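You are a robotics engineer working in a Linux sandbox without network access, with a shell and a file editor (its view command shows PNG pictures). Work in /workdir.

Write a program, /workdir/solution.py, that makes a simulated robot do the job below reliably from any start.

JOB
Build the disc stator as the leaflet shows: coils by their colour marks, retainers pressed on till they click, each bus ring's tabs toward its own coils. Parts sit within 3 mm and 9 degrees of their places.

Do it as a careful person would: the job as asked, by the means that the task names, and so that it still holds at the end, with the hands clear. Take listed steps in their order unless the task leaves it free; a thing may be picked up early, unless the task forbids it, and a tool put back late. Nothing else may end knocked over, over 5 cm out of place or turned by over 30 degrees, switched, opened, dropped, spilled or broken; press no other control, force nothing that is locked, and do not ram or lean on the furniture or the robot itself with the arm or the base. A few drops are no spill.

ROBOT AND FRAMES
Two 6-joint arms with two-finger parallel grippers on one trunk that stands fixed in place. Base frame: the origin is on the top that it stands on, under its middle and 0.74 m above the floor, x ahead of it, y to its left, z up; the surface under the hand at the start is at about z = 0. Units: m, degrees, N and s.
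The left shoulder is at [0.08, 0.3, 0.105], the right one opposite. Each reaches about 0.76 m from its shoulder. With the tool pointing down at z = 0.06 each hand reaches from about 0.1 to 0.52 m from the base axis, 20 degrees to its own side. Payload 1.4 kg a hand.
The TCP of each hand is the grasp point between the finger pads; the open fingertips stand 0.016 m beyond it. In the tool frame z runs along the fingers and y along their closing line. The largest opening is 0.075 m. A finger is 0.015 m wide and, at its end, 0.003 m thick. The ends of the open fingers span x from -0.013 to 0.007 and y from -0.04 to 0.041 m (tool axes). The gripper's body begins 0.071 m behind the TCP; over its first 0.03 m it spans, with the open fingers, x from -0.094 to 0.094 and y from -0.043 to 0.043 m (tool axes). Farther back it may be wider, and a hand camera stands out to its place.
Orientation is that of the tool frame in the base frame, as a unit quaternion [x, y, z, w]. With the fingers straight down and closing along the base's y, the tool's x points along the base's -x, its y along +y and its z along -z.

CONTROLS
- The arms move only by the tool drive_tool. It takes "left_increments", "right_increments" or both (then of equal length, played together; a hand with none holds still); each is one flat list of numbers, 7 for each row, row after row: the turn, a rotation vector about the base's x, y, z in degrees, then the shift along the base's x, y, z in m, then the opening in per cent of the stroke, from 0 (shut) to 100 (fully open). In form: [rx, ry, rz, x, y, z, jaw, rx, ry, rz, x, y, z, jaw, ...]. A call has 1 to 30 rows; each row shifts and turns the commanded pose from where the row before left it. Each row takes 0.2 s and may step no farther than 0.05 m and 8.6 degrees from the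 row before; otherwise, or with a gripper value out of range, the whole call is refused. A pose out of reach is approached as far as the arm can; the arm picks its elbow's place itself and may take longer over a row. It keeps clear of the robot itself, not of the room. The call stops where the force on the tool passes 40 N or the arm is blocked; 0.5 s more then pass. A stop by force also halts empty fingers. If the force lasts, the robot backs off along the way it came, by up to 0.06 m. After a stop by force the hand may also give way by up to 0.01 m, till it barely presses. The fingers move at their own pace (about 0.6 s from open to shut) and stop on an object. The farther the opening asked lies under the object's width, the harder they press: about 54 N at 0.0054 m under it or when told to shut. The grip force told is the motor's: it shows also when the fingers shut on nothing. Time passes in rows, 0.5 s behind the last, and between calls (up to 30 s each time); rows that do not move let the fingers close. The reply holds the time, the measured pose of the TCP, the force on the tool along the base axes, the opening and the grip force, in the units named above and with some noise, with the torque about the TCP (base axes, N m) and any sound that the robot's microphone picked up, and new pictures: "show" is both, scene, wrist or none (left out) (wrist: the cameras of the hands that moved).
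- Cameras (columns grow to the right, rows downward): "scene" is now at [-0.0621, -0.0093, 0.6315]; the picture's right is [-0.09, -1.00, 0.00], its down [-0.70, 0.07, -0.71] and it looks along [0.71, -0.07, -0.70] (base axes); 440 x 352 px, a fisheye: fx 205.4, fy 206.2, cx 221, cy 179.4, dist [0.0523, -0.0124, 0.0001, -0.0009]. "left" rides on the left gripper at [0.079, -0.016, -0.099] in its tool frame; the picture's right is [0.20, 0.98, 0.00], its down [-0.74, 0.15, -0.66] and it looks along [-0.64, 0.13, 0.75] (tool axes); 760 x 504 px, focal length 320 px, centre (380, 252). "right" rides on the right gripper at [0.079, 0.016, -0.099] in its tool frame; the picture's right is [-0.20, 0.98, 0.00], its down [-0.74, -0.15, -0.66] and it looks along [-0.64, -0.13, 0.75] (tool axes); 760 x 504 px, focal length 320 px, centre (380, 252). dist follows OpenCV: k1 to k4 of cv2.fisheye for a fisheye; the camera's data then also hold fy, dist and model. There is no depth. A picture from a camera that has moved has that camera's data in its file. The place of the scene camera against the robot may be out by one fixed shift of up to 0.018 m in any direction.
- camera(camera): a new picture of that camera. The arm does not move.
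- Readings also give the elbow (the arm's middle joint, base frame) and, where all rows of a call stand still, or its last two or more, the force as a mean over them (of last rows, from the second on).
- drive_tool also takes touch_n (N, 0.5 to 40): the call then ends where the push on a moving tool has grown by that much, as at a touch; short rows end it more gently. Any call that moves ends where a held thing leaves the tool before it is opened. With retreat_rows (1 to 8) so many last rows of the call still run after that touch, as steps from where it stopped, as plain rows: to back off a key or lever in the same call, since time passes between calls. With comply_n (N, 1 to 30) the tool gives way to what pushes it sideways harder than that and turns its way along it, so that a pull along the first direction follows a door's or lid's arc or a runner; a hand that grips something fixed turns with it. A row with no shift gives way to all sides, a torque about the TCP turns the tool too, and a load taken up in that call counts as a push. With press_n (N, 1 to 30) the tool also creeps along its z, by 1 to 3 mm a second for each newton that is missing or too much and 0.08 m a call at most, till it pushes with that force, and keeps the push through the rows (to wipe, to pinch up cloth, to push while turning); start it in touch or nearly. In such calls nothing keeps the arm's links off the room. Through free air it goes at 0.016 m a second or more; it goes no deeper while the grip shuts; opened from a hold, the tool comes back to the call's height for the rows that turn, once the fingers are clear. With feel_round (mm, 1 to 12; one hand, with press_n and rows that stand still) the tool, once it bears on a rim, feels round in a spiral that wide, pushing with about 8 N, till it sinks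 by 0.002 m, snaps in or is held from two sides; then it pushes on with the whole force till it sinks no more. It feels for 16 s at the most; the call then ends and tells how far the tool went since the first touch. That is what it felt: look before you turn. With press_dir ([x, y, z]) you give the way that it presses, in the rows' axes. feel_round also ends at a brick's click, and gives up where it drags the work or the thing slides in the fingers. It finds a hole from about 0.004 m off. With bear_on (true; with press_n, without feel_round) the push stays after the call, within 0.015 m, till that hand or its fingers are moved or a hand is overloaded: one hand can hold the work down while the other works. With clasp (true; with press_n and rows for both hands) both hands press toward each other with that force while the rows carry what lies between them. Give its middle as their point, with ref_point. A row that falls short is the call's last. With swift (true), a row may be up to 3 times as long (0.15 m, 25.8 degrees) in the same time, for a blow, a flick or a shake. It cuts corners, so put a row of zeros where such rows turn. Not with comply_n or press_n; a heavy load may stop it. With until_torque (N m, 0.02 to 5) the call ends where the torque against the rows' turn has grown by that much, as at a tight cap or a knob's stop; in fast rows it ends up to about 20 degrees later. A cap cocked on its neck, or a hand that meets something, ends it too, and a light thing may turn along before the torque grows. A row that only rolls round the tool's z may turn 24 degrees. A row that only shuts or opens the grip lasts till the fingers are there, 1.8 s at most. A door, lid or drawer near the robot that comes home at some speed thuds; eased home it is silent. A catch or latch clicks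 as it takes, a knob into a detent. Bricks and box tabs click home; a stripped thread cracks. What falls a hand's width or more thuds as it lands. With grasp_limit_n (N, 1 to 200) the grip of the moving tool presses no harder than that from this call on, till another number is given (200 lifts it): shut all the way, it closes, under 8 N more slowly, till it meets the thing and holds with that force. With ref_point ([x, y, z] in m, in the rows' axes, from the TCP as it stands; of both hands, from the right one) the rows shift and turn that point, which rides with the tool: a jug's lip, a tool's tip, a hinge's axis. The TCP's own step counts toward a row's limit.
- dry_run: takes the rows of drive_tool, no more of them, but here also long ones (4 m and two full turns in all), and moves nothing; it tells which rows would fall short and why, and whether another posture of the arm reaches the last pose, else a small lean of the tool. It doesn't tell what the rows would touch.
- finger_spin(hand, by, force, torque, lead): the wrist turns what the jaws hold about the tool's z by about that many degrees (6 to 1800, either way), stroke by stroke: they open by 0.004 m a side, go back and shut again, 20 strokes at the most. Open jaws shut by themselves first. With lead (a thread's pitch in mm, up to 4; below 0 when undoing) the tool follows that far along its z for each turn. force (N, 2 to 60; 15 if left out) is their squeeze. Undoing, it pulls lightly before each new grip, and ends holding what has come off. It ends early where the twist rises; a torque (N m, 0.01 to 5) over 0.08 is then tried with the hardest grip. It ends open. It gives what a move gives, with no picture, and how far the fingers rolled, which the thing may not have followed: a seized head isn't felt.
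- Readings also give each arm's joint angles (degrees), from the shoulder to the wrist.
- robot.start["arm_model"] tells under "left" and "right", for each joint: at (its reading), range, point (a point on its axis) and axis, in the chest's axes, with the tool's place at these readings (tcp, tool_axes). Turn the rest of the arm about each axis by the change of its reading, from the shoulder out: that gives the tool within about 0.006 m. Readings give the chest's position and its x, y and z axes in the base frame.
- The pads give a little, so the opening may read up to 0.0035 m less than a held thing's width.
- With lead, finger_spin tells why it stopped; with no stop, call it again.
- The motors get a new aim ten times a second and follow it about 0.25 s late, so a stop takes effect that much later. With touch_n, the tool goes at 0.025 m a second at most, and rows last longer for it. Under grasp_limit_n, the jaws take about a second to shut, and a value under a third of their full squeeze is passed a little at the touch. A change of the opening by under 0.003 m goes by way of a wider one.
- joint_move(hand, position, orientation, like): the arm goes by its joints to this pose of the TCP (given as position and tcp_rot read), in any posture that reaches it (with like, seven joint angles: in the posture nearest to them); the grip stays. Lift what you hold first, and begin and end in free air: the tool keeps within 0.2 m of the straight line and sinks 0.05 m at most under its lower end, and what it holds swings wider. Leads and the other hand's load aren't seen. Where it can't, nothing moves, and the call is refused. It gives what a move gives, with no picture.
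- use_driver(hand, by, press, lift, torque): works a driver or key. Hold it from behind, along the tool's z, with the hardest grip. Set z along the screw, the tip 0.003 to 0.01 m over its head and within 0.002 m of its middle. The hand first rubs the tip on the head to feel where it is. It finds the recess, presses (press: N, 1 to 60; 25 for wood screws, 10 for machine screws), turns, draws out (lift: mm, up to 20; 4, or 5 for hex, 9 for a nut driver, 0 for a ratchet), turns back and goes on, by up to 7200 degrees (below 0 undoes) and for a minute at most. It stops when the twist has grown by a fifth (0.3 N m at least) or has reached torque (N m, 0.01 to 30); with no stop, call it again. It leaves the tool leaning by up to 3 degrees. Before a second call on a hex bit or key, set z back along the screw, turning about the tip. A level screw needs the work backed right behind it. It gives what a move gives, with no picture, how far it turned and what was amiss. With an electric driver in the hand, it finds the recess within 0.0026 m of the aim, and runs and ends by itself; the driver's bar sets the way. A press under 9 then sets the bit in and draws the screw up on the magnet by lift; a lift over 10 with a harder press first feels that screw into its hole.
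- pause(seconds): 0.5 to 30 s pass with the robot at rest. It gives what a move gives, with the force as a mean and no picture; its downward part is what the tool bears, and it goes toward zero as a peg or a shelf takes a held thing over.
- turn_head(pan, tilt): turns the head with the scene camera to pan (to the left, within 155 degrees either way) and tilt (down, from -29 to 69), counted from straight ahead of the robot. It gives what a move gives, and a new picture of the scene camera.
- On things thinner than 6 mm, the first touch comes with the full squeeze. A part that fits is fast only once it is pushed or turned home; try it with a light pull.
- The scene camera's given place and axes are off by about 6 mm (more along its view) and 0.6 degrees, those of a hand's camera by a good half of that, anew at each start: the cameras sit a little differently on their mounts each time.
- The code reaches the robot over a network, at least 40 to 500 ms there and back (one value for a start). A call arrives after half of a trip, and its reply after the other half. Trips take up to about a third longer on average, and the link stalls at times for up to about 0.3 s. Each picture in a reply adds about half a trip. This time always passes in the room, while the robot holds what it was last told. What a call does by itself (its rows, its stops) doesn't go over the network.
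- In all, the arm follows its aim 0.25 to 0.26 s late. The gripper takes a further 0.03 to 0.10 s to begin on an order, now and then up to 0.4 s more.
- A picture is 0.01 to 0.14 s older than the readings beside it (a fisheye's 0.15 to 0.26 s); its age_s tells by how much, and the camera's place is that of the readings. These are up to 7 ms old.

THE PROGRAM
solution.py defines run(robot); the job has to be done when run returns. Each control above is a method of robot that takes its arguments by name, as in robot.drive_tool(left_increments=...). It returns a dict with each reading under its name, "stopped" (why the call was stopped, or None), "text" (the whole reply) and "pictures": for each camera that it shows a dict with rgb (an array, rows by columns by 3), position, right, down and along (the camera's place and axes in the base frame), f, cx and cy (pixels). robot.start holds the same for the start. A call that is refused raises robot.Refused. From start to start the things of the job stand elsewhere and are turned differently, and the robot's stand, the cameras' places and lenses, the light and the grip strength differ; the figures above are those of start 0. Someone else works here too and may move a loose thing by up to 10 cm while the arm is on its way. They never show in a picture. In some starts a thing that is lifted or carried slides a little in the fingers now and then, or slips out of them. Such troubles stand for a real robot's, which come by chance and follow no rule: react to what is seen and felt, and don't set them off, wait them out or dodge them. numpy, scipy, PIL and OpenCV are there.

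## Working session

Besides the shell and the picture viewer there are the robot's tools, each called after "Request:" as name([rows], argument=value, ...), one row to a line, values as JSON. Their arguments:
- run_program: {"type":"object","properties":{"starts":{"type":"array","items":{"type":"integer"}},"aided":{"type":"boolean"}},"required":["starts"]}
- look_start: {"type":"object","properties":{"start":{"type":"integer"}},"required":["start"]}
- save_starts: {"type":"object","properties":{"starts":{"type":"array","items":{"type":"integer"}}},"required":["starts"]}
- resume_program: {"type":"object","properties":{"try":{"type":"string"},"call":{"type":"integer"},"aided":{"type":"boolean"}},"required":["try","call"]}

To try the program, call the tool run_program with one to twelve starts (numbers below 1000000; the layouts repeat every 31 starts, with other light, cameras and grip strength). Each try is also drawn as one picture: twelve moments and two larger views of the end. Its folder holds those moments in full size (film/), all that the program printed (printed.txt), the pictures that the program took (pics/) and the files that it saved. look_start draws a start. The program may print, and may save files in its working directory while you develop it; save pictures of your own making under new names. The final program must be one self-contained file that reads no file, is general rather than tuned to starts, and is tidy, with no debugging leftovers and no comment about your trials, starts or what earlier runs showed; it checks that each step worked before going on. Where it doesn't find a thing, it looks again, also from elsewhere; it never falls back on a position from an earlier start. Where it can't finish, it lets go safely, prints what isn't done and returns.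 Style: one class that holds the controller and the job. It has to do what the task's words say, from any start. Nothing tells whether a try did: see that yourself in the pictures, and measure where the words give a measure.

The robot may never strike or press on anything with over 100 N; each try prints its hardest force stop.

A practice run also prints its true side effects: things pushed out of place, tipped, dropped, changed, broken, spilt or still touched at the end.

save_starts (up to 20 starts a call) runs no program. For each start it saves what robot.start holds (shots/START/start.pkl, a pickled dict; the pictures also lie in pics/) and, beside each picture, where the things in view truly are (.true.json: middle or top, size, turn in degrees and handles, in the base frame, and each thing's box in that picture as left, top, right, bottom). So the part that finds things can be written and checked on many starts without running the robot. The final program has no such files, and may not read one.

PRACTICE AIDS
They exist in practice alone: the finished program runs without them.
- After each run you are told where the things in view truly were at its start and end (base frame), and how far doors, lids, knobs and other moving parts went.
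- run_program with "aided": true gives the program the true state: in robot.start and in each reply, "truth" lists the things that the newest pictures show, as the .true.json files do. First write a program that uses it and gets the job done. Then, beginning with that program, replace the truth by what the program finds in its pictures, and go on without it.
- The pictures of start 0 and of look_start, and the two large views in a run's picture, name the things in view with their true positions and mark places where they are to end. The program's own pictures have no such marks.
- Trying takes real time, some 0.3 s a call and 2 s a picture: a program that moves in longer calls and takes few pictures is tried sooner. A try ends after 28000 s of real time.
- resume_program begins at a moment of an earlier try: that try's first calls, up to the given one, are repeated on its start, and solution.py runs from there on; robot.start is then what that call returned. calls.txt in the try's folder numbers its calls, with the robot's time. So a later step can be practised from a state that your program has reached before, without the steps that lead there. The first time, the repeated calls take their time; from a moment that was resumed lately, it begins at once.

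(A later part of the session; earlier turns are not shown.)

```bash
cd /workdir/src; cat c_arm.py; cat debug.py
```

```text
# ---------------------------------------------------------------- arms

JOINTS = [0, 1, 3, 4, 5, 6]
FRICTION = np.radians([0.08, 0.15, 0.08, 0.18, 0.28, 0.28])     # by how much each joint trails its command
STROKE = 0.075
CRUISE, RADII = 0.11, (0.2, 0.38)       # the height and the distances from its base at which a hand travels
HOVER = 0.045                           # the fingertips' height from which a part is gripped or set down


def describe_arm(start, name):
    """An arm's model and state. Its bias and tip correct the model; eye is the camera in the tool's frame."""
    model, chest = start['arm_model'][name], np.array(start['chest position'])
    axes, points = np.array(model['axis'])[JOINTS], np.array(model['point'])[JOINTS] + chest
    limits = np.radians(model['range'])[JOINTS] + np.radians([2, -2])
    limits[2, 0] = np.radians(30)
    home = np.radians(model['at'])[JOINTS]
    return Record(name=name, axes=axes / np.linalg.norm(axes, axis=1, keepdims=True), points=points, home=home,
                  tool=frame(Rotation.from_matrix(np.transpose(model['tool_axes'])).as_matrix(), model['tcp'] + chest),
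                  base=flat(*points[0, :2]), limits=limits, bias=np.zeros(6), tip=np.eye(4), eye=np.eye(4),
                  angles=home, lead=np.zeros(6), width=STROKE, opening=STROKE, held=None)


def chain(arm, angles):
    """The uncorrected model's tool pose, with the joints' axes and points."""
    pose, axes, points = np.eye(4), [], []
    for axis, point, angle in zip(arm.axes, arm.points, angles - arm.home):
        axes.append(pose[:3, :3] @ axis)
        points.append(apply(pose, point))
        turn = spin(axis * angle)
        pose = pose @ frame(turn, point - turn @ point)
    return pose @ arm.tool, np.array(axes), np.array(points)


def unchain(arm, goal, angles):
    """The angles near the given ones at which the uncorrected model has that pose, or None."""
    for _ in range(20):
        pose, axes, points = chain(arm, angles)
        turn = Rotation.from_matrix(goal[:3, :3] @ pose[:3, :3].T).as_rotvec()
        error = np.r_[goal[:3, 3] - pose[:3, 3], 0.2 * turn]
        if np.linalg.norm(error) < 1e-5:
            return angles
        jacobian = np.c_[np.cross(axes, pose[:3, 3] - points), 0.2 * axes].T
        step = np.linalg.solve(jacobian.T @ jacobian + 1e-6 * np.eye(6), jacobian.T @ error)
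        angles = angles + step * min(1, 0.5 / np.abs(step).max())
    return None


def tool_pose(arm, angles=None):
    """Where the fingers truly are at these readings."""
    return chain(arm, (arm.angles if angles is None else angles) + arm.bias)[0] @ arm.tip


def solve(arm, goal, near=None):
    """The readings at which the fingers truly have that pose, or None if it is out of reach."""
    if near is None:
        towards = bearing(apply(goal, np.array([-0.044, 0, -0.167])) - arm.base[:3, 3])
        near = np.radians([-towards, 35, 75, 65, 90, (bearing(-goal[:2, 0]) - towards + 180) % 360 - 180])
    angles = unchain(arm, goal @ inverse(arm.tip), near + arm.bias)
    return angles - arm.bias if angles is not None and leeway(arm, angles - arm.bias) > 0 else None


def leeway(arm, angles):
    """How many degrees the joint that is nearest to a limit has left."""
    return np.degrees(np.minimum(angles - arm.limits[:, 0], arm.limits[:, 1] - angles).min())


def ascent(arm, angles):
    """The postures that lead up, as steeply as the arm can, to where a hand travels."""
    pose, path = tool_pose(arm, angles), [angles]
    for _ in range(60):
        out = pose[:3, 3] * (1, 1, 0) - arm.base[:3, 3]
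        radius = np.linalg.norm(out)
        steps = [(0, 0, 0.01)] * int(pose[2, 3] < CRUISE - 0.005)
        if radius < RADII[0] or radius > RADII[1] or steps:
            steps.append(out / radius * (0.01 if radius < RADII[0] else -0.01))
        for step in steps:
            angles = solve(arm, frame(place=step) @ pose, path[-1])
            if angles is not None:
                pose = frame(place=step) @ pose
                path.append(angles)
                break
        else:
            break
    return path


def grip_pose(shape, way, pitch):
    """The tool in a part's frame, for one of its grips and a forward pitch of the fingers."""
    tool = pointing(way.heading, pitch)
    tip = apply(tool, np.array([[-5.9, 0, 16], [6, 0, 16], [np.interp(pitch, (-30, 0, 30), (-6, -1.5, 6)), 0, 16]]) * MM)
    return frame(tool[:3, :3], (way.centre - tip[2, 0], -tip[2, 1], shape.tips - tip[:2, 2].min()))


def clearance(points, things):
    """How far the points keep from the things, at the least."""
    gaps = [(apply(inverse(pose), points) @ planes[:, :3].T + planes[:, 3]).max(1).min()
            for shape, pose in things for planes in shape.bodies]
    return min(gaps, default=1)



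# ======== development logging ========
import pickle as _pk, time as _tm, functools as _ft
np.set_printoptions(suppress=True, linewidth=220, precision=2)
_S = Record(n=0, depth=0, pics=[], last=None, t0=_tm.time())
def _p(*a): print('  ' * _S.depth + ' '.join(str(x) for x in a))
def _o(e): return str(np.r_[e[:3] * 1e3, np.degrees(e[3:])].round(2))
def _w(T): return str(np.r_[T[:3, 3] * 1e3, bearing(T[:2, 0]), np.degrees(np.arccos(min(1, abs(T[2, 2]))))].round(1))
class _Robot:
    def __init__(s, r): s.r = r; s.start = r.start; s.Refused = r.Refused
    def __getattr__(s, k):
        def f(**kw):
            _S.n += 1
            out = getattr(s.r, k)(**kw)
            extra = [l for l in out['text'].split('\n') if not l.startswith(('left_', 'right_', 'time', 'chest', 'head', 'left joints', 'right joints'))]
            if k == 'drive_tool' and (extra or len(kw) > 1):
                h = 'left' if 'left_increments' in kw else 'right'
                _p(f'#{_S.n}', {a: b for a, b in kw.items() if 'incr' not in a}, 'F', out[h + '_ft_force'], 'z', out[h + '_position'][2], 'w', out[h + '_grip_width'], ' | '.join(extra)[:230])
            if 'truth' in out: _S.truth = out['truth']
            return out
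        return f
def _wrap(name, before=None, after=None, nest=False):
    g = getattr(StatorBuilder, name, None)
    if g is None: return
    @_ft.wraps(g)
    def f(self, *a, **k):
        t = _tm.process_time(); st = before(self, *a, **k) if before else None
        _S.depth += nest
        try: r = g(self, *a, **k)
        finally: _S.depth -= nest
        _S.dt = _tm.process_time() - t
        if after: after(self, r, st, *a, **k)
        return r
    setattr(StatorBuilder, name, f)
_fit = fit
def fit(view, shape, pose, others, spread, *a):
    _S.last = r = _fit(view, shape, pose, others, spread, *a)
    if hasattr(view, 'log'): view.log.append((getattr(shape, 'name', 'yoke' if shape is YOKE else 'leaflet' if shape is LEAFLET else 'fingers'), pose, r.pose, r.share, r.count))
    return r
def _snap(self, v, st, arm):
    v.log = []; v.n = _S.n
    _S.pics.append(dict(n=_S.n, hand=arm.name, pose=v.pose, table=v.table, tool=tool_pose(arm), width=arm.width, log=v.log, yoke=self.yoke, angles=arm.angles,
                        held=arm.held and (arm.held.shape.name, arm.held.pose), fitted=[(p.shape.name, p.pose) for p in self.fitted]))
_wrap('snap', after=_snap)
_wrap('calibrate_camera', lambda s, arm, p: arm.eye, lambda s, r, st, arm, p: _p('camera', arm.name, _o(offset(st, arm.eye)), _S.last.share))
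_wrap('adjust', after=lambda s, r, st, arm, sg, *a: _p('adjust', arm.name, len(sg), 'share %.2f %d' % (_S.last.share, _S.last.count), 'rms %.2f' % np.sqrt(np.mean(r[:-15] ** 2)), np.degrees(arm.bias), _o(offset(np.eye(4), arm.tip)), _w(s.yoke)))
_wrap('survey', lambda s, *a: _p('survey'), lambda s, r, st, *a: _p('leaflet', _w(s.leaflet), *['\n    ' + p.shape.name + _w(p.pose) for p in s.loose]), 1)
_wrap('look_at', lambda s, t: _p(f'#{_S.n} look', _w(t)))
_wrap('choose_part', after=lambda s, r, st, *a: _p(f'#{_S.n} t={s.reply["time"]} choose', r[0].name, r[1].shape.name, _w(r[1].pose), 'pitch', r[2].pitch, 'w', r[2].width, 'cost %.1f cpu %.1f' % (r[2].cost, _S.dt)))
_wrap('choose_spot', after=lambda s, r, st, *a: _p('spot', _w(r), 'cpu %.1f' % _S.dt))
_wrap('pick', nest=1)
_wrap('refind', after=lambda s, r, st, arm, *a: _p(f'#{_S.n} refind', _w(r[1]), 'tool', _w(tool_pose(arm))))
_wrap('track_held', lambda s, arm, v, *a: arm.held.pose, lambda s, r, st, arm, v, *a: _p(f'#{_S.n} held', _o(offset(st, arm.held.pose)), '%.2f %d' % (_S.last.share, _S.last.count), 'w', arm.width))
def _ty(s, r, st, arm, v):
    m = ''
    if arm.held and getattr(_S, 'seat', None) is not None: m = 'ERR ' + _o(offset(s.yoke @ _S.seat, tool_pose(arm) @ arm.held.pose))
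    _p('   yoke', _w(s.yoke), '%.2f %d' % (_S.last.share, _S.last.count), m)
_wrap('track_yoke', after=_ty)
def _ins(s, arm, seat): _S.seat = seat; _p(f'#{_S.n} insert', arm.name, 'seat', _w(seat), 'held', _w(inverse(arm.held.pose)))
_wrap('insert', _ins, nest=1)
_wrap('set_down', lambda s, *a: _p(f'#{_S.n} set down'), nest=1)
_wrap('check', after=lambda s, r, st, *a: _p(f'#{_S.n} CHECK %.2f' % r[0], _o(r[1])))
def run(robot):
    try: StatorBuilder(_Robot(robot)).build()
    finally:
        _pk.dump(_S.pics, open('log.pkl', 'wb')); print('cpu %.0f real %.0f' % (_tm.process_time(), _tm.time() - _S.t0))
```

```bash
cd /workdir/src; sed -n 1,290p d_job.py
```

```text
# ---------------------------------------------------------------- the job

class StatorBuilder:
    """Finds the parts, fits them to the yoke one by one and checks each. A step that goes wrong
    raises RuntimeError and is then planned afresh from what the cameras show."""

    def __init__(self, robot):
        self.robot = robot
        self.arms = [describe_arm(robot.start, name) for name in ('left', 'right')]
        self.read(robot.start)
        self.tables = {}        # the table's colour as each camera sees it
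        self.yoke = self.leaflet = None
        self.scene_shift = np.zeros(3)
        self.loose = []         # parts on the table, in the base frame
        self.fitted = []        # parts on their seats, in the yoke's frame
        teeth = [flat(yaw=60 * k) @ flat(PIN_RADIUS * MM) for k in range(6)]
        self.steps = [(COILS[colour], [raised(tooth, DISC_TOP * MM) for tooth in teeth[colour::3]])
                      for colour in range(3)]
        self.steps.append((RETAINER, [raised(tooth, TOOTH_TOP * MM) for tooth in teeth]))
        self.steps += [(RINGS[colour], [flat(z=(HUB_TOP + 8 * colour) * MM, yaw=60 * colour)]) for colour in range(3)]

    def build(self):
        try:
            self.prepare()
            for shape, seats in self.steps:
                while seats:
                    self.fit_part(shape, seats)
        except (RuntimeError, self.robot.Refused) as trouble:
            print(f'Stopped: {trouble}.')
        for arm in self.arms:
            self.park(arm)
        missing = [f'{len(seats)} x {shape.name}' for shape, seats in self.steps if seats]
        print('Not fitted: ' + ', '.join(missing) if missing else 'The stator is built.')

    def prepare(self):
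        for arm in self.arms:
            picture = self.robot.start['pictures'][arm.name]
            arm.eye = inverse(tool_pose(arm)) @ given_pose(picture)
            self.tables[arm.name] = make_view(picture, given_pose(picture)).table
            self.calibrate_camera(arm, picture)
            self.park(arm)
        scene = self.scene_view(10)
        self.yoke = guess = self.find_yoke(scene)
        turns = [flat(0.58, 0.1, yaw=yaw) for yaw in range(-24, 25, 2)]
        self.leaflet = search(scene, LEAFLET, turns, grid(0.007, 0.15, 0.35, 0), 0.01)[0][1]
        for arm in sorted(self.arms, key=lambda arm: apart(arm.base, guess)):
            self.calibrate_arm(arm, self.yoke is guess)
        self.scene_shift = self.yoke[:3, 3] - guess[:3, 3]
        self.leaflet = frame(place=self.scene_shift) @ self.leaflet
        self.survey()

    def fit_part(self, shape, seats):
        """Brings one part of that shape onto one of the free seats."""
        for _ in range(8):
            try:
                arm, part, hold = self.choose_part(shape, seats)
                self.pick(arm, part, hold)
                cost, seat, turn = self.choose_seat(arm, inverse(arm.held.pose), shape, seats)
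                if np.isinf(cost):
                    self.set_down(arm, seats)
                    continue
                self.insert(arm, seat @ flat(yaw=turn))
                seats[:] = [other for other in seats if other is not seat]
                print(f'Fitted a {shape.name}.')
                return
            except RuntimeError as trouble:
                print(f'Trying the {shape.name} again: {trouble}.')
                self.recover(seats)
        raise RuntimeError(f'a {shape.name} could not be fitted')

    def recover(self, seats):
        for arm in self.arms:
            if arm.held is not None:
                self.set_down(arm, seats)

    # ------------------------------------------------------------ motion

    def read(self, reply):
        self.reply = reply
        for arm in self.arms:
            pose = frame(Rotation.from_quat(reply[f'{arm.name}_tcp_rot']).as_matrix(), reply[f'{arm.name}_position'])
            told = np.radians(reply[f'{arm.name}_joint angles'])[JOINTS]
            angles = unchain(arm, pose, told)
            arm.angles, arm.width = told if angles is None else angles, reply[f'{arm.name}_grip_width']

    def drive(self, arm, aims, **options):
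        """Sends one row for each of the commanded postures. Tells whether all of them ran."""
        poses = [chain(arm, angles)[0] for angles in [arm.angles + arm.lead, *aims]]
        rows = [np.r_[Rotation.from_matrix(after[:3, :3] @ before[:3, :3].T).as_rotvec(degrees=True),
                      after[:3, 3] - before[:3, 3], 100 * arm.opening / STROKE]
                for before, after in zip(poses, poses[1:])]
        for first in range(0, len(rows), 30):
            self.read(self.robot.drive_tool(**{f'{arm.name}_increments': np.ravel(rows[first:first + 30]).tolist()},
                                            **options))
            if self.reply['stopped']:
                break
        arm.lead = np.zeros(6) if self.reply['stopped'] else np.clip(aims[-1] - arm.angles, -FRICTION, FRICTION)
        if arm.held is not None and arm.width < arm.held.width - 8 * MM:
            arm.held = None
            raise RuntimeError('it slipped out of the fingers')
        return not self.reply['stopped']

    def follow(self, arm, path, pace=0.04, **options):
        """Eases through the postures, at most so far a row, leading each joint by its friction."""
        knots = [arm.angles]
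        for angles in path:
            knots += list(np.linspace(knots[-1], angles, 2 + int(np.abs(angles - knots[-1]).max() / 0.05))[1:])
        poses = [chain(arm, angles)[0] for angles in knots]
        steps = np.array([offset(before, after) for before, after in zip(poses, poses[1:])])
        lengths = np.maximum(np.linalg.norm(steps[:, :3], axis=1), 0.32 * np.linalg.norm(steps[:, 3:], axis=1))
        along = np.r_[0, np.cumsum(lengths + 1e-9)]
        speeds = np.arange(1., max(2, int(along[-1] / pace) + 3) + 1)
        stations = np.cumsum(np.minimum(np.minimum(speeds, speeds[::-1]), 3))
        aims, last, lead = [], arm.angles, arm.lead
        for station in stations * along[-1] / max(stations[-1], 1):
            angles = np.array([np.interp(station, along, column) for column in np.transpose(knots)])
            lead, last = np.clip(lead + 4 * (angles - last), -FRICTION, FRICTION), angles
            aims.append(angles + lead)
        return self.drive(arm, aims + aims[-1:], **options)

    def move(self, arm, goal, pace=0.01, **options):
        """Goes straight to a pose. Tells whether it got there without a stop."""
        start = tool_pose(arm)
        change, path = offset(start, goal), [arm.angles]
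        for share in np.linspace(0, 1, 2 + int(np.linalg.norm(change[:3]) / 0.01))[1:]:
            path.append(solve(arm, start @ nudge(share * change), path[-1]))
            if path[-1] is None:
                raise RuntimeError('the way is out of reach')
        return self.follow(arm, path[1:], pace, **options)

    def settle(self, arm, goal, tolerance, point=np.zeros(3)):
        """Creeps up on a pose till a point of the tool is that near its place. While the tool's
        turn is good the wrist, whose joints stick most, is left as it is."""
        for _ in range(6):
            pose = tool_pose(arm)
            error = apply(goal, point) - apply(pose, point)
            if np.linalg.norm(offset(pose, goal)[3:]) > np.radians(0.6) or np.linalg.norm(error) > 3 * MM:
                self.move(arm, goal)
            elif np.linalg.norm(error * (1, 1, 0.6)) > tolerance:
                _, axes, points = chain(arm, arm.angles + arm.bias)
                step = np.linalg.solve(np.cross(axes, apply(pose, point) - points)[:3].T, error)
                self.follow(arm, [arm.angles + 0.8 * np.r_[step, 0, 0, 0]])
            else:
                return

    def travel(self, arm, goal):
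        """Goes up, across and down to a pose, with the other arm parked."""
        for other in self.arms:
            if other is not arm and apart(tool_pose(other), self.parking(other)) > 0.02:
                self.park(other)
        self.cross(arm, goal)

    def cross(self, arm, goal):
        angles = solve(arm, goal)
        if angles is None:
            raise RuntimeError('the place is out of reach')
        path = ascent(arm, arm.angles)[1:] + ascent(arm, angles)[::-1]
        if not self.follow(arm, path) or np.abs(arm.angles - angles).max() > np.radians(4):
            raise RuntimeError('the arm was held up on its way')

    def parking(self, arm):
        heading = 40 * np.sign(arm.base[1, 3])
        return arm.base @ flat(yaw=heading) @ flat(0.21, z=0.13) @ pointing(0)

    def park(self, arm):
        self.cross(arm, self.parking(arm))

    def set_jaws(self, arm, opening):
        arm.opening = min(opening, STROKE)
        self.drive(arm, [arm.angles + arm.lead] * 3)

    # ------------------------------------------------------------ looking

    def snap(self, arm):
        picture = self.robot.camera(camera=arm.name)['pictures'][arm.name]
        return make_view(picture, tool_pose(arm) @ arm.eye, self.tables[arm.name])

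    def scene_view(self, pan):
        picture = self.robot.turn_head(pan=pan, tilt=58)['pictures']['scene']
        view = make_view(picture, frame(place=self.scene_shift) @ given_pose(picture), self.tables.get('scene'))
        self.tables['scene'] = view.table
        return view

    def in_hand(self, arm):
        """The fingers and what they hold, as shapes and poses."""
        tool = tool_pose(arm)
        return [(finger_shape(arm.width), tool)] + ([(arm.held.shape, tool @ arm.held.pose)] if arm.held else [])

    def on_yoke(self):
        return [(part.shape, self.yoke @ part.pose) for part in self.fitted]

    def surroundings(self, near, without=None):
        """Everything that stands on the table near a pose, as shapes and poses."""
        things = [(part.shape, part.pose) for part in self.loose if part is not without]
        things += [(YOKE, self.yoke)] + self.on_yoke() + [(COLUMN, arm.base) for arm in self.arms]
        return [(shape, pose) for shape, pose in things if apart(pose, near) < 0.25] + [(LEAFLET, self.leaflet)]

    def calibrate_camera(self, arm, picture):
        """Finds how the camera sits on its mount from the outline of the open fingers."""
        fingers = finger_shape(arm.width)
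        for height in (0.16, 0.11, 0.14, None):
            view = make_view(picture, arm.eye, self.tables[arm.name])
            guess = search(view, fingers, [np.eye(4)], grid(1.5 * MM, 12 * MM, 12 * MM, 12 * MM), MM)[0][1]
            found = fit(view, fingers, guess, [], (5, 5, 5, 0.25, 0.25, 0.25))
            if found.share > 0.85:
                arm.eye = inverse(found.pose) @ arm.eye
                return
            if height:
                self.cross(arm, arm.base @ flat(yaw=1000 * (height - 0.13)) @ flat(0.24, z=height) @ pointing(0))
                picture = self.robot.camera(camera=arm.name)['pictures'][arm.name]
        raise RuntimeError(f'the {arm.name} camera does not show its fingers')

    def find_yoke(self, scene):
        turns = [flat(0.33, 0.05, yaw=yaw) for yaw in range(0, 180, 10)]
        score, pose = search(scene, YOKE, turns, grid(0.008, 0.22, 0.4, 0), 0.007)[0]
        if score < 0.25:
            raise RuntimeError('the yoke is not in sight')
        turns = [pose @ flat(yaw=yaw) for yaw in range(-6, 7, 2)]
        return search(scene, YOKE, turns, grid(0.002, 0.01, 0.01, 0), 0.005)[0][1]

    def calibrate_arm(self, arm, first):
        """Fits the errors of an arm's readings to views of the yoke from several postures."""
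        sights, guess = [], self.yoke
        for turn, back, pitch, lean in ((0, 0.02, 0, 0), (55, 0.1, 10, 0), (95, 0.02, 0, 8), (0, 0.14, 5, -8),
                                        (-55, 0.08, 0, 8), (-95, 0.02, 0, -8), (-20, 0.06, 20, 0), (25, -0.03, 0, 0)):
            pose = self.viewpoint(arm, self.yoke, turn, back, pitch, lean)
            if pose is None:
                continue
            self.travel(arm, pose)
            view = self.snap(arm)
            found = self.seek_yoke(view, self.in_hand(arm), 0.06, 5)
            if found.share > 0.6 and found.count > 60:
                sights.append((arm.angles, inverse(view.pose) @ found.pose, found.information))
                self.adjust(arm, sights, guess, 0.03 if first else 0.002)
        if len(sights) < 3:
            raise RuntimeError(f'the {arm.name} hand does not find the yoke')
        if not first:
            self.yoke = guess

    def adjust(self, arm, sights, guess, doubt):
        """Solves for the joints' offsets, the tool's offset and the yoke's place."""
        spread = np.r_[np.radians([1, 1, 1, 1.5, 2.5, 2.5]), [3 * MM] * 3, np.radians([0.4] * 3), doubt, doubt, 500 * doubt]
        play = np.diag(np.r_[[0.6 * MM] * 3, np.radians([0.12] * 3)] ** 2)
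        weights = [np.linalg.inv(np.linalg.cholesky(np.linalg.inv(information + np.eye(6)) + play))
                   for _, _, information in sights]

        def misfit(scaled):
            values = scaled * spread
            arm.bias, arm.tip = values[:6], arm.eye @ nudge(values[6:12]) @ inverse(arm.eye)
            self.yoke = guess @ flat(*values[12:14], yaw=values[14])
            return np.concatenate([weight @ offset(tool_pose(arm, angles) @ arm.eye @ seen, self.yoke)
                                   for weight, (angles, seen, _) in zip(weights, sights)] + [scaled])

        return misfit(least_squares(misfit, np.zeros(15), loss='soft_l1', f_scale=2).x)

    def seek_yoke(self, view, others, span, tilt):
        turns = [levelled(self.yoke) @ flat(yaw=yaw) for yaw in range(-12, 13, 4)]
        guess = search(view, YOKE, turns, grid(0.003, span, span, 0), 0.004)[0][1]
        return fit(view, YOKE, guess, others, (10, 10, 3 * tilt, tilt, tilt, 5), (14, 10, 8, 5, 3, 2, 2))

    def track_yoke(self, arm, view):
        """Updates the yoke's pose to what this view shows."""
        others = self.in_hand(arm) + self.on_yoke()
        found = fit(view, YOKE, levelled(self.yoke), others, (3, 3, 1.5, 0.4, 0.4, 1))
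        if found.share < 0.6:
            found = self.seek_yoke(view, others, 0.11, 0.4)
        if found.share < 0.6 or found.count < 30:
            raise RuntimeError('the yoke is not where it was')
        self.yoke = found.pose

    def track_held(self, arm, view):
        """Updates how the held part lies in the fingers."""
        tool, held, fingers = tool_pose(arm), arm.held, self.in_hand(arm)[:1]
        found = fit(view, held.shape, tool @ held.pose, fingers, (0.7, 0.7, 0.7, 1, 1, 3))
        if found.share < 0.7:
            turns = [tool @ nudge([0, 0, 0, 0, pivot, 0]) @ held.pose for pivot in np.radians(np.arange(-30, 31, 6))]
            shifts = grid(1.5 * MM, 12 * MM, 1.5 * MM, 12 * MM) @ tool[:3, :3].T
            fits = [fit(view, held.shape, pose, fingers, (5, 5, 5, 10, 10, 10))
                    for _, pose in search(view, held.shape, turns, shifts, 1.5 * MM)[:3]]
            found = max(fits + [found], key=lambda entry: entry.count)
        if found.share < 0.55:
            raise RuntimeError('it is not seen in the fingers')
        held.pose = inverse(tool) @ found.pose

    def viewpoint(self, arm, target, turn=0, back=0, pitch=0, lean=0):
        """A pose from which the hand's camera sees a place on the table, or None."""
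        heading = bearing(target[:2, 3] - arm.base[:2, 3]) + turn
        for farther in np.arange(0, 0.25, 0.03):
            for pitched in (pitch, pitch + 12):
```

```bash
cd /workdir/src; sed -n 290,560p d_job.py
```

```text
            for pitched in (pitch, pitch + 12):
                pose = flat(*target[:2, 3], CRUISE, heading) @ flat(-back - farther) @ pointing(0, pitched, lean)
                if self.strain(arm, pose, STROKE, self.surroundings(pose), 0.012) < 2:
                    return pose
        return None

    def look_at(self, target):
        """Looks at a place with the nearer hand."""
        for arm, turn in product(sorted(self.arms, key=lambda arm: apart(arm.base, target)), (0, 60, -60, 100, -100)):
            pose = self.viewpoint(arm, target, turn)
            if pose is not None:
                self.travel(arm, pose)
                self.notice(arm, self.snap(arm))
                return

    def notice(self, arm, view):
        """Updates the loose parts and the leaflet from a hand's view."""
        hand = self.in_hand(arm)
        found = fit(view, LEAFLET, self.leaflet, hand, (15, 15, 0.5, 0.2, 0.2, 3), (20, 10, 4, 2))
        if found.count >= 12 and found.share > 0.7:
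            self.leaflet = levelled(found.pose)
        for part in list(self.loose):
            if apart(part.pose, view.pose) < 0.35:
                others = hand + self.surroundings(part.pose, part)
                if visible(view, part.shape, part.pose, others).mean() > 0.3:
                    found = fit(view, part.shape, levelled(part.pose), others, (5, 5, 1.5, 0.7, 0.7, 5))
                    if found.share > 0.65:
                        part.pose = found.pose
                    else:
                        self.loose = [other for other in self.loose if other is not part]
        for shade, shapes in enumerate([*zip(COILS, RINGS), [RETAINER]]):
            for place in blobs(view, shade, hand + self.on_yoke() + [(LEAFLET, self.leaflet)]):
                if apart(place, view.pose) < 0.35 and self.is_new(place, shade):
                    shape, found = identify(view, shapes, place, hand + self.surroundings(place))
                    if shape and self.is_new(found.pose, shade):
                        self.loose.append(Record(shape=shape, pose=found.pose))

    def is_new(self, place, shade):
        return apart(place, self.yoke) > 0.095 and not any(
            part.shape.shade == shade and apart(part.pose, place) < 0.025 for part in self.loose)

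    def survey(self, pan=10):
        """Has a hand look at every patch in the scene camera's picture that is not a known part."""
        for arm in self.arms:
            if apart(tool_pose(arm), self.parking(arm)) > 0.02:
                self.park(arm)
        scene = self.scene_view(pan)
        hints = [(place, shade) for shade in range(4)
                 for place in blobs(scene, shade, [(LEAFLET, self.leaflet)] + self.on_yoke())
                 if min(apart(place, arm.base) for arm in self.arms) < 0.7]
        for place, shade in sorted(hints, key=lambda hint: -hint[0][1, 3]):
            if self.is_new(place, shade):
                self.look_at(place)

    def find(self, shape):
        """The loose parts of that shape; looks again, and from elsewhere, while none is known."""
        sweep = [arm.base @ flat(yaw=np.sign(arm.base[1, 3]) * heading) @ flat(radius)
                 for arm in self.arms for radius, heading in product((0.3, 0.45, 0.17), (40, 0, 75, -40, -80))]
        for attempt in [lambda: None, self.survey] + [lambda place=place: self.look_at(place) for place in sweep]:
            attempt()
            parts = [part for part in self.loose if part.shape is shape]
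            if parts:
                return parts
        raise RuntimeError(f'no {shape.name} is found')

    # ------------------------------------------------------------ planning

    def strain(self, arm, pose, opening, things, room=0.008):
        """How awkward a pose is for an arm: 0 with room all round, infinite if it can't be taken."""
        angles = solve(arm, pose)
        if angles is None:
            return np.inf
        points = apply(pose, gripper_points(opening))
        gap = min(clearance(points, things), points[:27, 2].min() - 4 * MM)
        return np.inf if gap < MM else max(0, 1 - leeway(arm, angles) / 10) * 2 + max(0, 1 - gap / room) * 8

    def stroke_strain(self, arm, pose, lift, opening, things):
        """The strain of coming down onto a pose from so much higher."""
        low = self.strain(arm, pose, opening, things)
        return low if np.isinf(low) else low + self.strain(arm, raised(pose, lift), opening, things)

    def holds(self, arm, shape, pose, part=None):
        """The ways in which an arm can grip a part standing there, each at its least pitch."""
        things, found = self.surroundings(pose, part), []
        for way in shape.grips:
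            best = None
            for pitch in (0, 12, 24, 34, 43, -15):
                if best and best.cost < abs(pitch) / 6 + way.cost:
                    break
                tool = grip_pose(shape, way, pitch)
                cost = abs(pitch) / 6 + way.cost + self.stroke_strain(arm, pose @ tool, HOVER - shape.tips,
                                                                     way.width + 12 * MM, things)
                if cost < (best.cost if best else np.inf):
                    best = Record(cost=cost, tool=tool, width=way.width, pitch=pitch)
            found += [best] if best else []
        return sorted(found, key=lambda hold: hold.cost)

    def choose_seat(self, arm, tool, shape, seats):
        """The seat, and the part's turn on it, that an arm reaches best with its tool so on the part."""
        options = [(np.inf, None, 0)]
        width = min(way.width for way in shape.grips)
        if tool[2, 2] < -np.cos(np.radians(20)):
            for seat, turn in product(seats, range(0, 360, shape.repeat)):
                pose = levelled(self.yoke) @ seat @ flat(yaw=turn) @ tool
                lift = shape.entry + 12 * MM - seat[2, 3]
                options.append((self.stroke_strain(arm, pose, lift, width + 6 * MM, self.surroundings(pose)), seat, turn))
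                if options[-1][0] < 0.5:
                    break
        return min(options, key=lambda option: option[0])

    def direct_cost(self, arm, holds, shape, seats):
        """The best of the holds for taking a part straight to a seat, with the cost of that."""
        best, ends = (np.inf, None), {}
        for hold in holds:
            if hold.cost < best[0] and hold.width == shape.grips[0].width:
                key = hold.pitch, round(bearing(hold.tool[:2, 1])) % shape.repeat
                if key not in ends:
                    ends[key] = self.choose_seat(arm, hold.tool, shape, seats)[0]
                best = min(best, (hold.cost + ends[key], hold), key=lambda option: option[0])
        return best

    def choose_part(self, shape, seats):
        """The arm, the part and the hold that lead to a seat most easily."""
        options = []
        for part in sorted(self.find(shape), key=lambda part: apart(part.pose, self.arms[0].base)):
            for arm in self.arms:
                if apart(part.pose, arm.base) < 0.7 and min([9] + [option[0] for option in options]) > 2:
                    holds = self.holds(arm, shape, levelled(part.pose), part)
                    cost, hold = self.direct_cost(arm, holds, shape, seats)
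                    options += [(cost + 3 * apart(arm.base, self.yoke), arm, part, hold)] if hold else []
                    options += [(12 + holds[0].cost, arm, part, holds[0])] if holds else []
        if not options:
            raise RuntimeError('no hand can grip it where it stands')
        return min(options, key=lambda option: option[0])[1:]

    def choose_spot(self, arm, seats):
        """A free place for the held part, from which it can be taken straight to a seat."""
        shape, tool = arm.held.shape, inverse(arm.held.pose)
        fitter = min(self.arms, key=lambda arm: apart(arm.base, self.yoke))
        places = [flat(x, y) for x, y, _ in grid(0.03, 0.18, 0.36, 0) + (0.29, 0.1, 0)]
        places = [place for place in places if apart(place, self.yoke) > 0.115 + shape.radius
                  and all(apart(place, part.pose) > 0.03 + shape.radius + part.shape.radius for part in self.loose)]
        options = []
        for place in sorted(places, key=lambda place: sum((apart(place, one.base) - 0.28) ** 2 for one in (arm, fitter))):
            heading = bearing(place[:2, 3] - arm.base[:2, 3]) - bearing(-tool[:2, 0])
            for turn in (0, 45, -45, 90, -90):
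                spot = place @ flat(yaw=heading + turn)
                cost = self.stroke_strain(arm, spot @ tool, HOVER, arm.held.width + 10 * MM, self.surroundings(spot))
                if cost < 6:
                    onward = self.direct_cost(fitter, self.holds(fitter, shape, spot), shape, seats)[0]
                    options.append((cost + min(onward, 50), spot))
                    if options[-1][0] < 1 + len(options) / 3:
                        return min(options, key=lambda option: option[0])[1]
        if not options:
            raise RuntimeError('there is no free place for it')
        return min(options, key=lambda option: option[0])[1]

    # ------------------------------------------------------------ handling

    def refind(self, arm, shape, pose):
        """Looks at the part that stood at that pose; gives it and its pose, turned as it was."""
        self.notice(arm, self.snap(arm))
        for part, turn in product(self.loose, range(0, 360, shape.repeat)):
            now = part.pose @ flat(yaw=turn)
            if part.shape is shape and apart(now, pose) < 0.015 and abs(offset(pose, now)[5]) < np.radians(8):
                return part, now
        raise RuntimeError('it is no longer where it stood')

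    def pick(self, arm, part, hold):
        shape, opening = part.shape, min(hold.width + 12 * MM, STROKE)
        arm.opening = STROKE
        self.travel(arm, raised(levelled(part.pose) @ hold.tool, HOVER - shape.tips))
        part, pose = self.refind(arm, shape, part.pose)
        if np.isinf(self.strain(arm, pose @ hold.tool, opening, self.surroundings(pose, part))):
            raise RuntimeError('there is no room for the fingers')
        arm.opening = opening
        self.move(arm, raised(pose @ hold.tool, HOVER - shape.tips - 0.008))
        self.move(arm, raised(pose @ hold.tool, 2 * MM), touch_n=10)
        for _ in range(4):
            part, pose = self.refind(arm, shape, pose)
            error = offset(pose @ hold.tool, tool_pose(arm))
            if np.abs(error[:3]).max() < 1.2 * MM and np.abs(error[3:]).max() < np.radians(2):
                break
            self.settle(arm, pose @ hold.tool, 0.7 * MM)
        self.set_jaws(arm, 0)
        self.loose = [other for other in self.loose if other is not part]
        if abs(arm.width - hold.width + MM) > 4 * MM:
            self.set_jaws(arm, opening)
            raise RuntimeError('the fingers did not close on it')
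        held = inverse(tool_pose(arm)) @ pose
        held[1, 3] = inverse(hold.tool)[1, 3]
        arm.held = Record(shape=shape, pose=held, width=hold.width)
        self.move(arm, raised(tool_pose(arm), HOVER - shape.tips))
        self.track_held(arm, self.snap(arm))

    def release(self, arm, gap, lift):
        width, arm.held = arm.held.width, None
        self.set_jaws(arm, width + 2 * gap)
        self.move(arm, raised(tool_pose(arm), lift))

    def set_down(self, arm, seats):
        spot, held = self.choose_spot(arm, seats), arm.held
        self.travel(arm, raised(spot, HOVER) @ inverse(held.pose))
        self.track_held(arm, self.snap(arm))
        self.move(arm, raised(spot, 0.01) @ inverse(held.pose), touch_n=8)
        self.move(arm, raised(spot, -0.005) @ inverse(held.pose), 0.002, touch_n=4)
        self.loose.append(Record(shape=held.shape, pose=levelled(tool_pose(arm) @ held.pose)))
        self.release(arm, 5 * MM, HOVER)
        self.notice(arm, self.snap(arm))

    def line_up(self, arm, target):
        """Brings the held part to a pose in the yoke's frame, by pictures that show both."""
        for _ in range(8):
            view = self.snap(arm)
            self.track_held(arm, view)
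            self.track_yoke(arm, view)
            error = offset(self.yoke @ target, tool_pose(arm) @ arm.held.pose)
            if np.linalg.norm(error[:2]) < 0.45 * MM and abs(error[2]) < 2 * MM and np.abs(error[3:]).max() < np.radians(1):
                return
            goal = self.yoke @ target @ inverse(arm.held.pose)
            if np.linalg.norm(error[:2]) > 2 * MM:
                self.move(arm, raised(goal, max(0, error[2])))
            self.settle(arm, goal, 0.3 * MM, arm.held.pose[:3, 3])

    def height_over(self, arm, seat):
        return offset(self.yoke @ seat, tool_pose(arm) @ arm.held.pose)[2]

    def insert(self, arm, seat):
        shape = arm.held.shape
        drop = shape.entry + 3 * MM - seat[2, 3]
        self.travel(arm, levelled(self.yoke) @ raised(seat, drop + 9 * MM) @ inverse(arm.held.pose))
        for attempt in range(4):
            self.line_up(arm, raised(seat, drop))
            self.move(arm, raised(tool_pose(arm), -self.height_over(arm, seat) - 5 * MM), 0.003, touch_n=10)
            if shape is RETAINER:
                for force in (10, 20, 30):
                    self.drive(arm, [arm.angles + arm.lead] * 6, press_n=force)
                    if 'click' in self.reply['text']:
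                        break
            view = self.snap(arm)
            self.track_held(arm, view)
            self.track_yoke(arm, view)
            if self.height_over(arm, seat) < 2 * MM:
                break
            self.move(arm, raised(tool_pose(arm), drop + 2 * MM - self.height_over(arm, seat)))
        else:
            raise RuntimeError('it does not go onto its seat')
        self.release(arm, 3 * MM, drop + 9 * MM)
        self.fitted.append(Record(shape=shape, pose=seat))
        self.check(arm, self.fitted[-1])

    def check(self, arm, part):
        view = self.snap(arm)
        self.track_yoke(arm, view)
        others = self.in_hand(arm) + [(YOKE, self.yoke)] + [(other.shape, self.yoke @ other.pose)
                                                           for other in self.fitted if other is not part]
        found = fit(view, part.shape, self.yoke @ part.pose, others, (1, 1, 5, 2, 2, 3))
        return found.share, offset(self.yoke @ part.pose, found.pose)


def run(robot):
    StatorBuilder(robot).build()
```

```bash
cd /workdir; cat solution.py | tail -60; head -c 5000 runs/011_start0/printed.txt
```

```text
        s.cmd={h:[np.array(s.last[h+'_position']),Rot.from_quat(s.last[h+'_tcp_rot']).as_matrix()] for h in('left','right')}
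        s.jaw={'left':100,'right':100}
        s.kin={h:Kin(robot.start,h) for h in s.jaw} if 'arm_model' in robot.start else None
    def pose(s,h):
        return np.array(s.last[h+'_position']),Rot.from_quat(s.last[h+'_tcp_rot']).as_matrix()
    def q(s,h):
        return np.radians(np.array(s.last[h+'_joint angles'])[[0,1,3,4,5,6]])
    def go(s,h,p,R=None,jaw=None,step=0.03,still=1,**kw):
        p0,R0=s.cmd[h]
        if R is None: R=R0
        if jaw is not None: s.jaw[h]=jaw
        p=np.array(p,float)
        rv=Rot.from_matrix(R@R0.T).as_rotvec(degrees=True)
        n=max(1,int(np.ceil(max(np.linalg.norm(p-p0)/step,np.linalg.norm(rv)/8))))
        q=s.q(h)
        for i in range(1,n+1):
            q,mg=s.kin[h].ik(p0+(p-p0)*i/n,rotv(np.radians(rv)*i/n)@R0,q)
            if mg<1.5:
                print('SKIP',h,p,i,n,np.degrees(q).round(),mg); return None
        rows=[list(rv/n)+list((p-p0)/n)+[s.jaw[h]]]*n+[[0]*6+[s.jaw[h]]]*still
        while rows:
            s.last=s.r.drive_tool(**{h+'_increments':[float(v) for r in rows[:30] for v in r]},**kw); rows=rows[30:]
        s.cmd[h]=[p,R]
        q,Q=s.pose(h)
        print(h,'t',s.last['time'],'cmd',p.round(4),'err mm',((q-p)*1000).round(1),'rot err',Rot.from_matrix(Q@R.T).as_rotvec(degrees=True).round(2),'F',s.last[h+'_ft_force'],'w',s.last[h+'_grip_width'],s.last['stopped'])
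        if s.last['stopped'] or np.linalg.norm(q-p)>0.008:
            print(s.last['text']); s.cmd[h]=[q,Q]
        return s.last
    def snap(s,cam,tag=''):
        r=s.r.camera(camera=cam)
        d={k:v for k,v in r.items()}
        for k,v in s.last.items():
            if k not in d: d[k]=v
        d['tag']=tag; d['cam']=cam; d['cmd']=s.cmd.get(cam)
        s.log.append(d)
        return r
    def gs(s,h,p,R=None,tag='',**kw):
        if s.go(h,p,R,**kw): s.snap(h,tag)
    def save(s):
        pickle.dump(s.log,open('log.pkl','wb'))
def run(robot):
    np.set_printoptions(suppress=True,linewidth=200,precision=2)
    x=X(robot); h='left'; K=x.kin[h]
    x.go(h,[0.32,0.08,0.10],ori(-30))
    P0=x.cmd[h][0].copy(); c=np.zeros(3); q0=K.ik(*x.cmd[h],x.q(h))[0]
    def step(d,n=1,z=0):
        nonlocal c
        c=c+np.array(d)*n
        x.last=robot.drive_tool(left_increments=([0,0,0]+[float(v)*1e-3 for v in d]+[100])*n+[0,0,0,0,0,0,100]*z)
        qc=K.ik(P0+c*1e-3,x.cmd[h][1],q0)[0]
        print(x.last['time'],'cmd',c,'pos',(x.pose(h)[0]-P0)*1e3,'qc',np.degrees(qc-q0),'q',np.degrees(x.q(h)-q0))
    for i in range(4): step([0,0,0])
    u=np.array([0.76,-0.65,0]); v=np.array([0.65,0.76,0])
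    for d in (u,-u,v,-v):
        print()
        for i in range(12): step(d*0.4)
    print()
    step([0,1,0],4); step([0,0.04,0],30); step([0,0.04,0],30)
    print()
    for i in range(4): step([0,0,1],6); step([0,0,-1],6)
left t 2.5 cmd [0.32 0.08 0.1 ] err mm [ 0.5 -0.9  0.3] rot err [ 0.06  0.22 -0.13] F [-1.8, 2.0, -2.0] w 0.0749 None
3.4 cmd [0. 0. 0.] pos [ 0.6 -0.9  0.3] qc [0. 0. 0. 0. 0. 0.] q [ 0.04  0.4  -0.68  0.38 -0.2  -0.17]
4.4 cmd [0. 0. 0.] pos [ 0.6 -0.9  0.3] qc [0. 0. 0. 0. 0. 0.] q [ 0.04  0.4  -0.68  0.38 -0.2  -0.17]
5.3 cmd [0. 0. 0.] pos [ 0.6 -1.   0.3] qc [0. 0. 0. 0. 0. 0.] q [ 0.04  0.4  -0.68  0.38 -0.2  -0.17]
6.2 cmd [0. 0. 0.] pos [ 0.7 -1.   0.3] qc [0. 0. 0. 0. 0. 0.] q [ 0.04  0.4  -0.68  0.38 -0.2  -0.17]

7.2 cmd [ 0.3  -0.26  0.  ] pos [ 0.7 -1.   0.3] qc [ 0.    0.1  -0.14  0.04  0.    0.  ] q [ 0.04  0.4  -0.68  0.38 -0.2  -0.17]
8.1 cmd [ 0.61 -0.52  0.  ] pos [ 0.7 -1.   0.3] qc [ 0.    0.19 -0.28  0.08  0.    0.  ] q [ 0.04  0.4  -0.68  0.38 -0.2  -0.17]
9.0 cmd [ 0.91 -0.78  0.  ] pos [ 0.7 -1.   0.3] qc [ 0.    0.29 -0.41  0.13  0.    0.  ] q [ 0.04  0.4  -0.68  0.38 -0.2  -0.17]
9.9 cmd [ 1.22 -1.04  0.  ] pos [ 0.8 -1.7 -0.4] qc [ 0.01  0.38 -0.55  0.17  0.    0.01] q [ 0.04  0.6  -0.78  0.38 -0.2  -0.07]
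10.8 cmd [ 1.52 -1.3   0.  ] pos [ 0.8 -1.7 -0.4] qc [ 0.01  0.48 -0.69  0.21  0.    0.01] q [ 0.04  0.6  -0.78  0.38 -0.1  -0.07]
11.7 cmd [ 1.82 -1.56  0.  ] pos [ 2.2 -2.4  0. ] qc [ 0.01  0.57 -0.83  0.26  0.    0.01] q [ 0.04  0.9  -1.28  0.38 -0.1  -0.07]
12.6 cmd [ 2.13 -1.82  0.  ] pos [ 2.3 -2.5  0. ] qc [ 0.01  0.67 -0.97  0.3   0.    0.01] q [ 0.04  0.9  -1.28  0.38 -0.1  -0.07]
13.5 cmd [ 2.43 -2.08  0.  ] pos [ 2.3 -2.5  0. ] qc [ 0.01  0.76 -1.11  0.34  0.    0.01] q [ 0.04  0.9  -1.28  0.38 -0.1  -0.07]
14.4 cmd [ 2.74 -2.34  0.  ] pos [ 3.  -3.4 -0.4] qc [ 0.01  0.86 -1.25  0.39  0.    0.01] q [ 0.04  1.1  -1.48  0.38 -0.1  -0.07]
15.4 cmd [ 3.04 -2.6   0.  ] pos [ 2.9 -3.4 -0.3] qc [ 0.02  0.96 -1.39  0.43  0.    0.02] q [ 0.04  1.1  -1.48  0.38 -0.1  -0.07]
16.3 cmd [ 3.34 -2.86  0.  ] pos [ 3.  -3.4 -0.3] qc [ 0.02  1.05 -1.53  0.48  0.    0.02] q [ 0.04  1.1  -1.48  0.38 -0.1  -0.07]
17.2 cmd [ 3.65 -3.12  0.  ] pos [ 2.8 -4.1 -0.1] qc [ 0.02  1.15 -1.67  0.52  0.    0.02] q [ 0.14  1.1  -1.68  0.48 -0.1   0.03]

18.1 cmd [ 3.34 -2.86  0.  ] pos [ 2.8 -4.1 -0.1] qc [ 0.02  1.05 -1.53  0.48  0.    0.02] q [ 0.14  1.1  -1.68  0.48 -0.1   0.03]
19.1 cmd [ 3.04 -2.6   0.  ] pos [ 2.8 -4.1 -0.1] qc [ 0.02  0.96 -1.39  0.43  0.    0.02] q [ 0.14  1.1  -1.68  0.48 -0.1   0.03]
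20.0 cmd [ 2.74 -2.34  0.  ] pos [ 2.8 -4.2 -0.1] qc [ 0.01  0.86 -1.25  0.39  0.    0.01] q [ 0.14  1.2  -1.68  0.48 -0.1   0.03]
21.0 cmd [ 2.43 -2.08  0.  ] pos [ 3.  -4.2  0.2] qc [ 0.01  0.76 -1.11  0.34  0.    0.01] q [ 0.14  1.2  -1.78  0.48 -0.1   0.03]
21.9 cmd [ 2.13 -1.82  0.  ] pos [ 2.7 -3.4 -0.1] qc [ 0.01  0.67 -0.97  0.3   0.    0.01] q [ 0.14  1.1  -1.48  0.48 -0.1   0.03]
22.9 cmd [ 1.82 -1.56  0.  ] pos [ 1.3 -2.1 -0.9] qc [ 0.01  0.57 -0.83  0.26  0.    0.01] q [ 0.04  0.9  -1.08  0.48 -0.1   0.03]
23.8 cmd [ 1.52 -1.3   0.  ] pos [ 0.5 -1.3 -1. ] qc [ 0.01  0.48 -0.69  0.21  0.    0.01] q [ 0.04  0.5  -0.38  0.18 -0.1   0.03]
24.7 cmd [ 1.22 -1.04  0.  ] pos [ 0.2 -1.5 -0.9] qc [ 0.01  0.38 -0.55  0.17  0.    0.01] q [ 0.14  0.5  -0.48  0.18 -0.1   0.03]
25.6 cmd [ 0.91 -0.78  0.  ] pos [ 0.  -0.4 -1.6] qc [ 0.    0.29 -0.41  0.13  0.    0.  ] q [ 0.04  0.4  -0.18 -0.02 -0.1   0.03]
26.7 cmd [ 0.61 -0.52  0.  ] pos [-0.9  0.1 -1.1] qc [ 0.    0.19 -0.28  0.08  0.    0.  ] q [ 0.04  0.1   0.22 -0.02 -0.1   0.03]
27.7 cmd [ 0.3  -0.26  0.  ] pos [-1.   0.2 -1.2] qc [ 0.    0.1  -0.14  0.04  0.    0.  ] q [ 0.04  0.1   0.22 -0.02 -0.1   0.03]
28.6 cmd [-0.  0.  0.] pos [-1.   0.2 -1.1] qc [0. 0. 0. 0. 0. 0.] q [ 0.04  0.1   0.22 -0.02 -0.1   0.03]

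29.5 cmd [0.26 0.3  0.  ] pos [-1.   0.2 -1.1] qc [-0.06  0.   -0.01  0.    0.   -0.06] q [ 0.04  0.1   0.22 -0.02 -0.1   0.03]
30.4 cmd [0.52 0.61 0.  ] pos [-0.4  0.5 -1.4] qc [-0.12  0.01 -0.01  0.    0.   -0.12] q [-0.06  0.1   0.22 -0.12 -0.1   0.03]
31.3 cmd [0.78 0.91 0.  ] pos [ 0.  -0.2 -0.7] qc [-0.18  0.01 -0.01  0.    0.   -0.18] q [-0.06  0.1   0.02 -0.02 -0.1   0.03]
32.2 cmd [1.04 1.22 0.  ] pos [ 0.1 -0.3 -0.6] qc [-0.24  0.01 -0.02  0.01  0.   -0.24] q [-0.06  0.1  -0.08 -0.12 -0.1   0.03]
33.1 cmd [1.3  1.52 0.  ] pos [ 1.3 -0.2 -0.3] qc [-0.3   0.01 -0.02  0.01  0.   -0.3 ] q [-0.16  0.2  -0.18 -0.12 -0.1   0.03]
34.0 cmd [1.56 1.82 0.  ] pos [ 1.2  0.8 -0.8] qc [-0.36  0.02 -0.02  0.01  0.   -0.36] q [-0.26  0.1   0.02 -0.12 -0.1  -0.07]
34.9 cmd [1.82 2.13 0.  ] pos [ 1.2  0.8 -0.9] qc [-0.42  0.02 -0.03  0.01  0.   -0.42] q [-0.26  0.1   0.02 -0.12 -0.1  -0.07]
35.8 cmd [2.08 2.43 0.  ] pos [ 1.1  0.8 -0.9] qc [-0.48  0.02 -0.03  0.01  0.   -0.48] q [-0.26  0.1   0.02 -0.12 -0.1  -0.07]
36.8 cmd [2.34 2.74 0.  ] pos [ 2.2  1.4 -0.2] qc [-0.54  0.03 -0.04  0.01  0.   -0.54] q [-0.46  0.1  -0.18 -0.02 -0.1  -0.27]
37.7 cmd [2.6  3.04 0.  ] pos [ 2.3  1.4 -0.2] qc [-0.6   0.03 -0.04  0.01  0.   -0.6 ] q [-0.46  0.1  -0.18 -0.12 -0.1  -0.27]
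38.6 cmd [2.86 3.34 0.  ] pos [ 3.1  2.3 -0.3] qc [-0.66  0.03 -0.05  0
```

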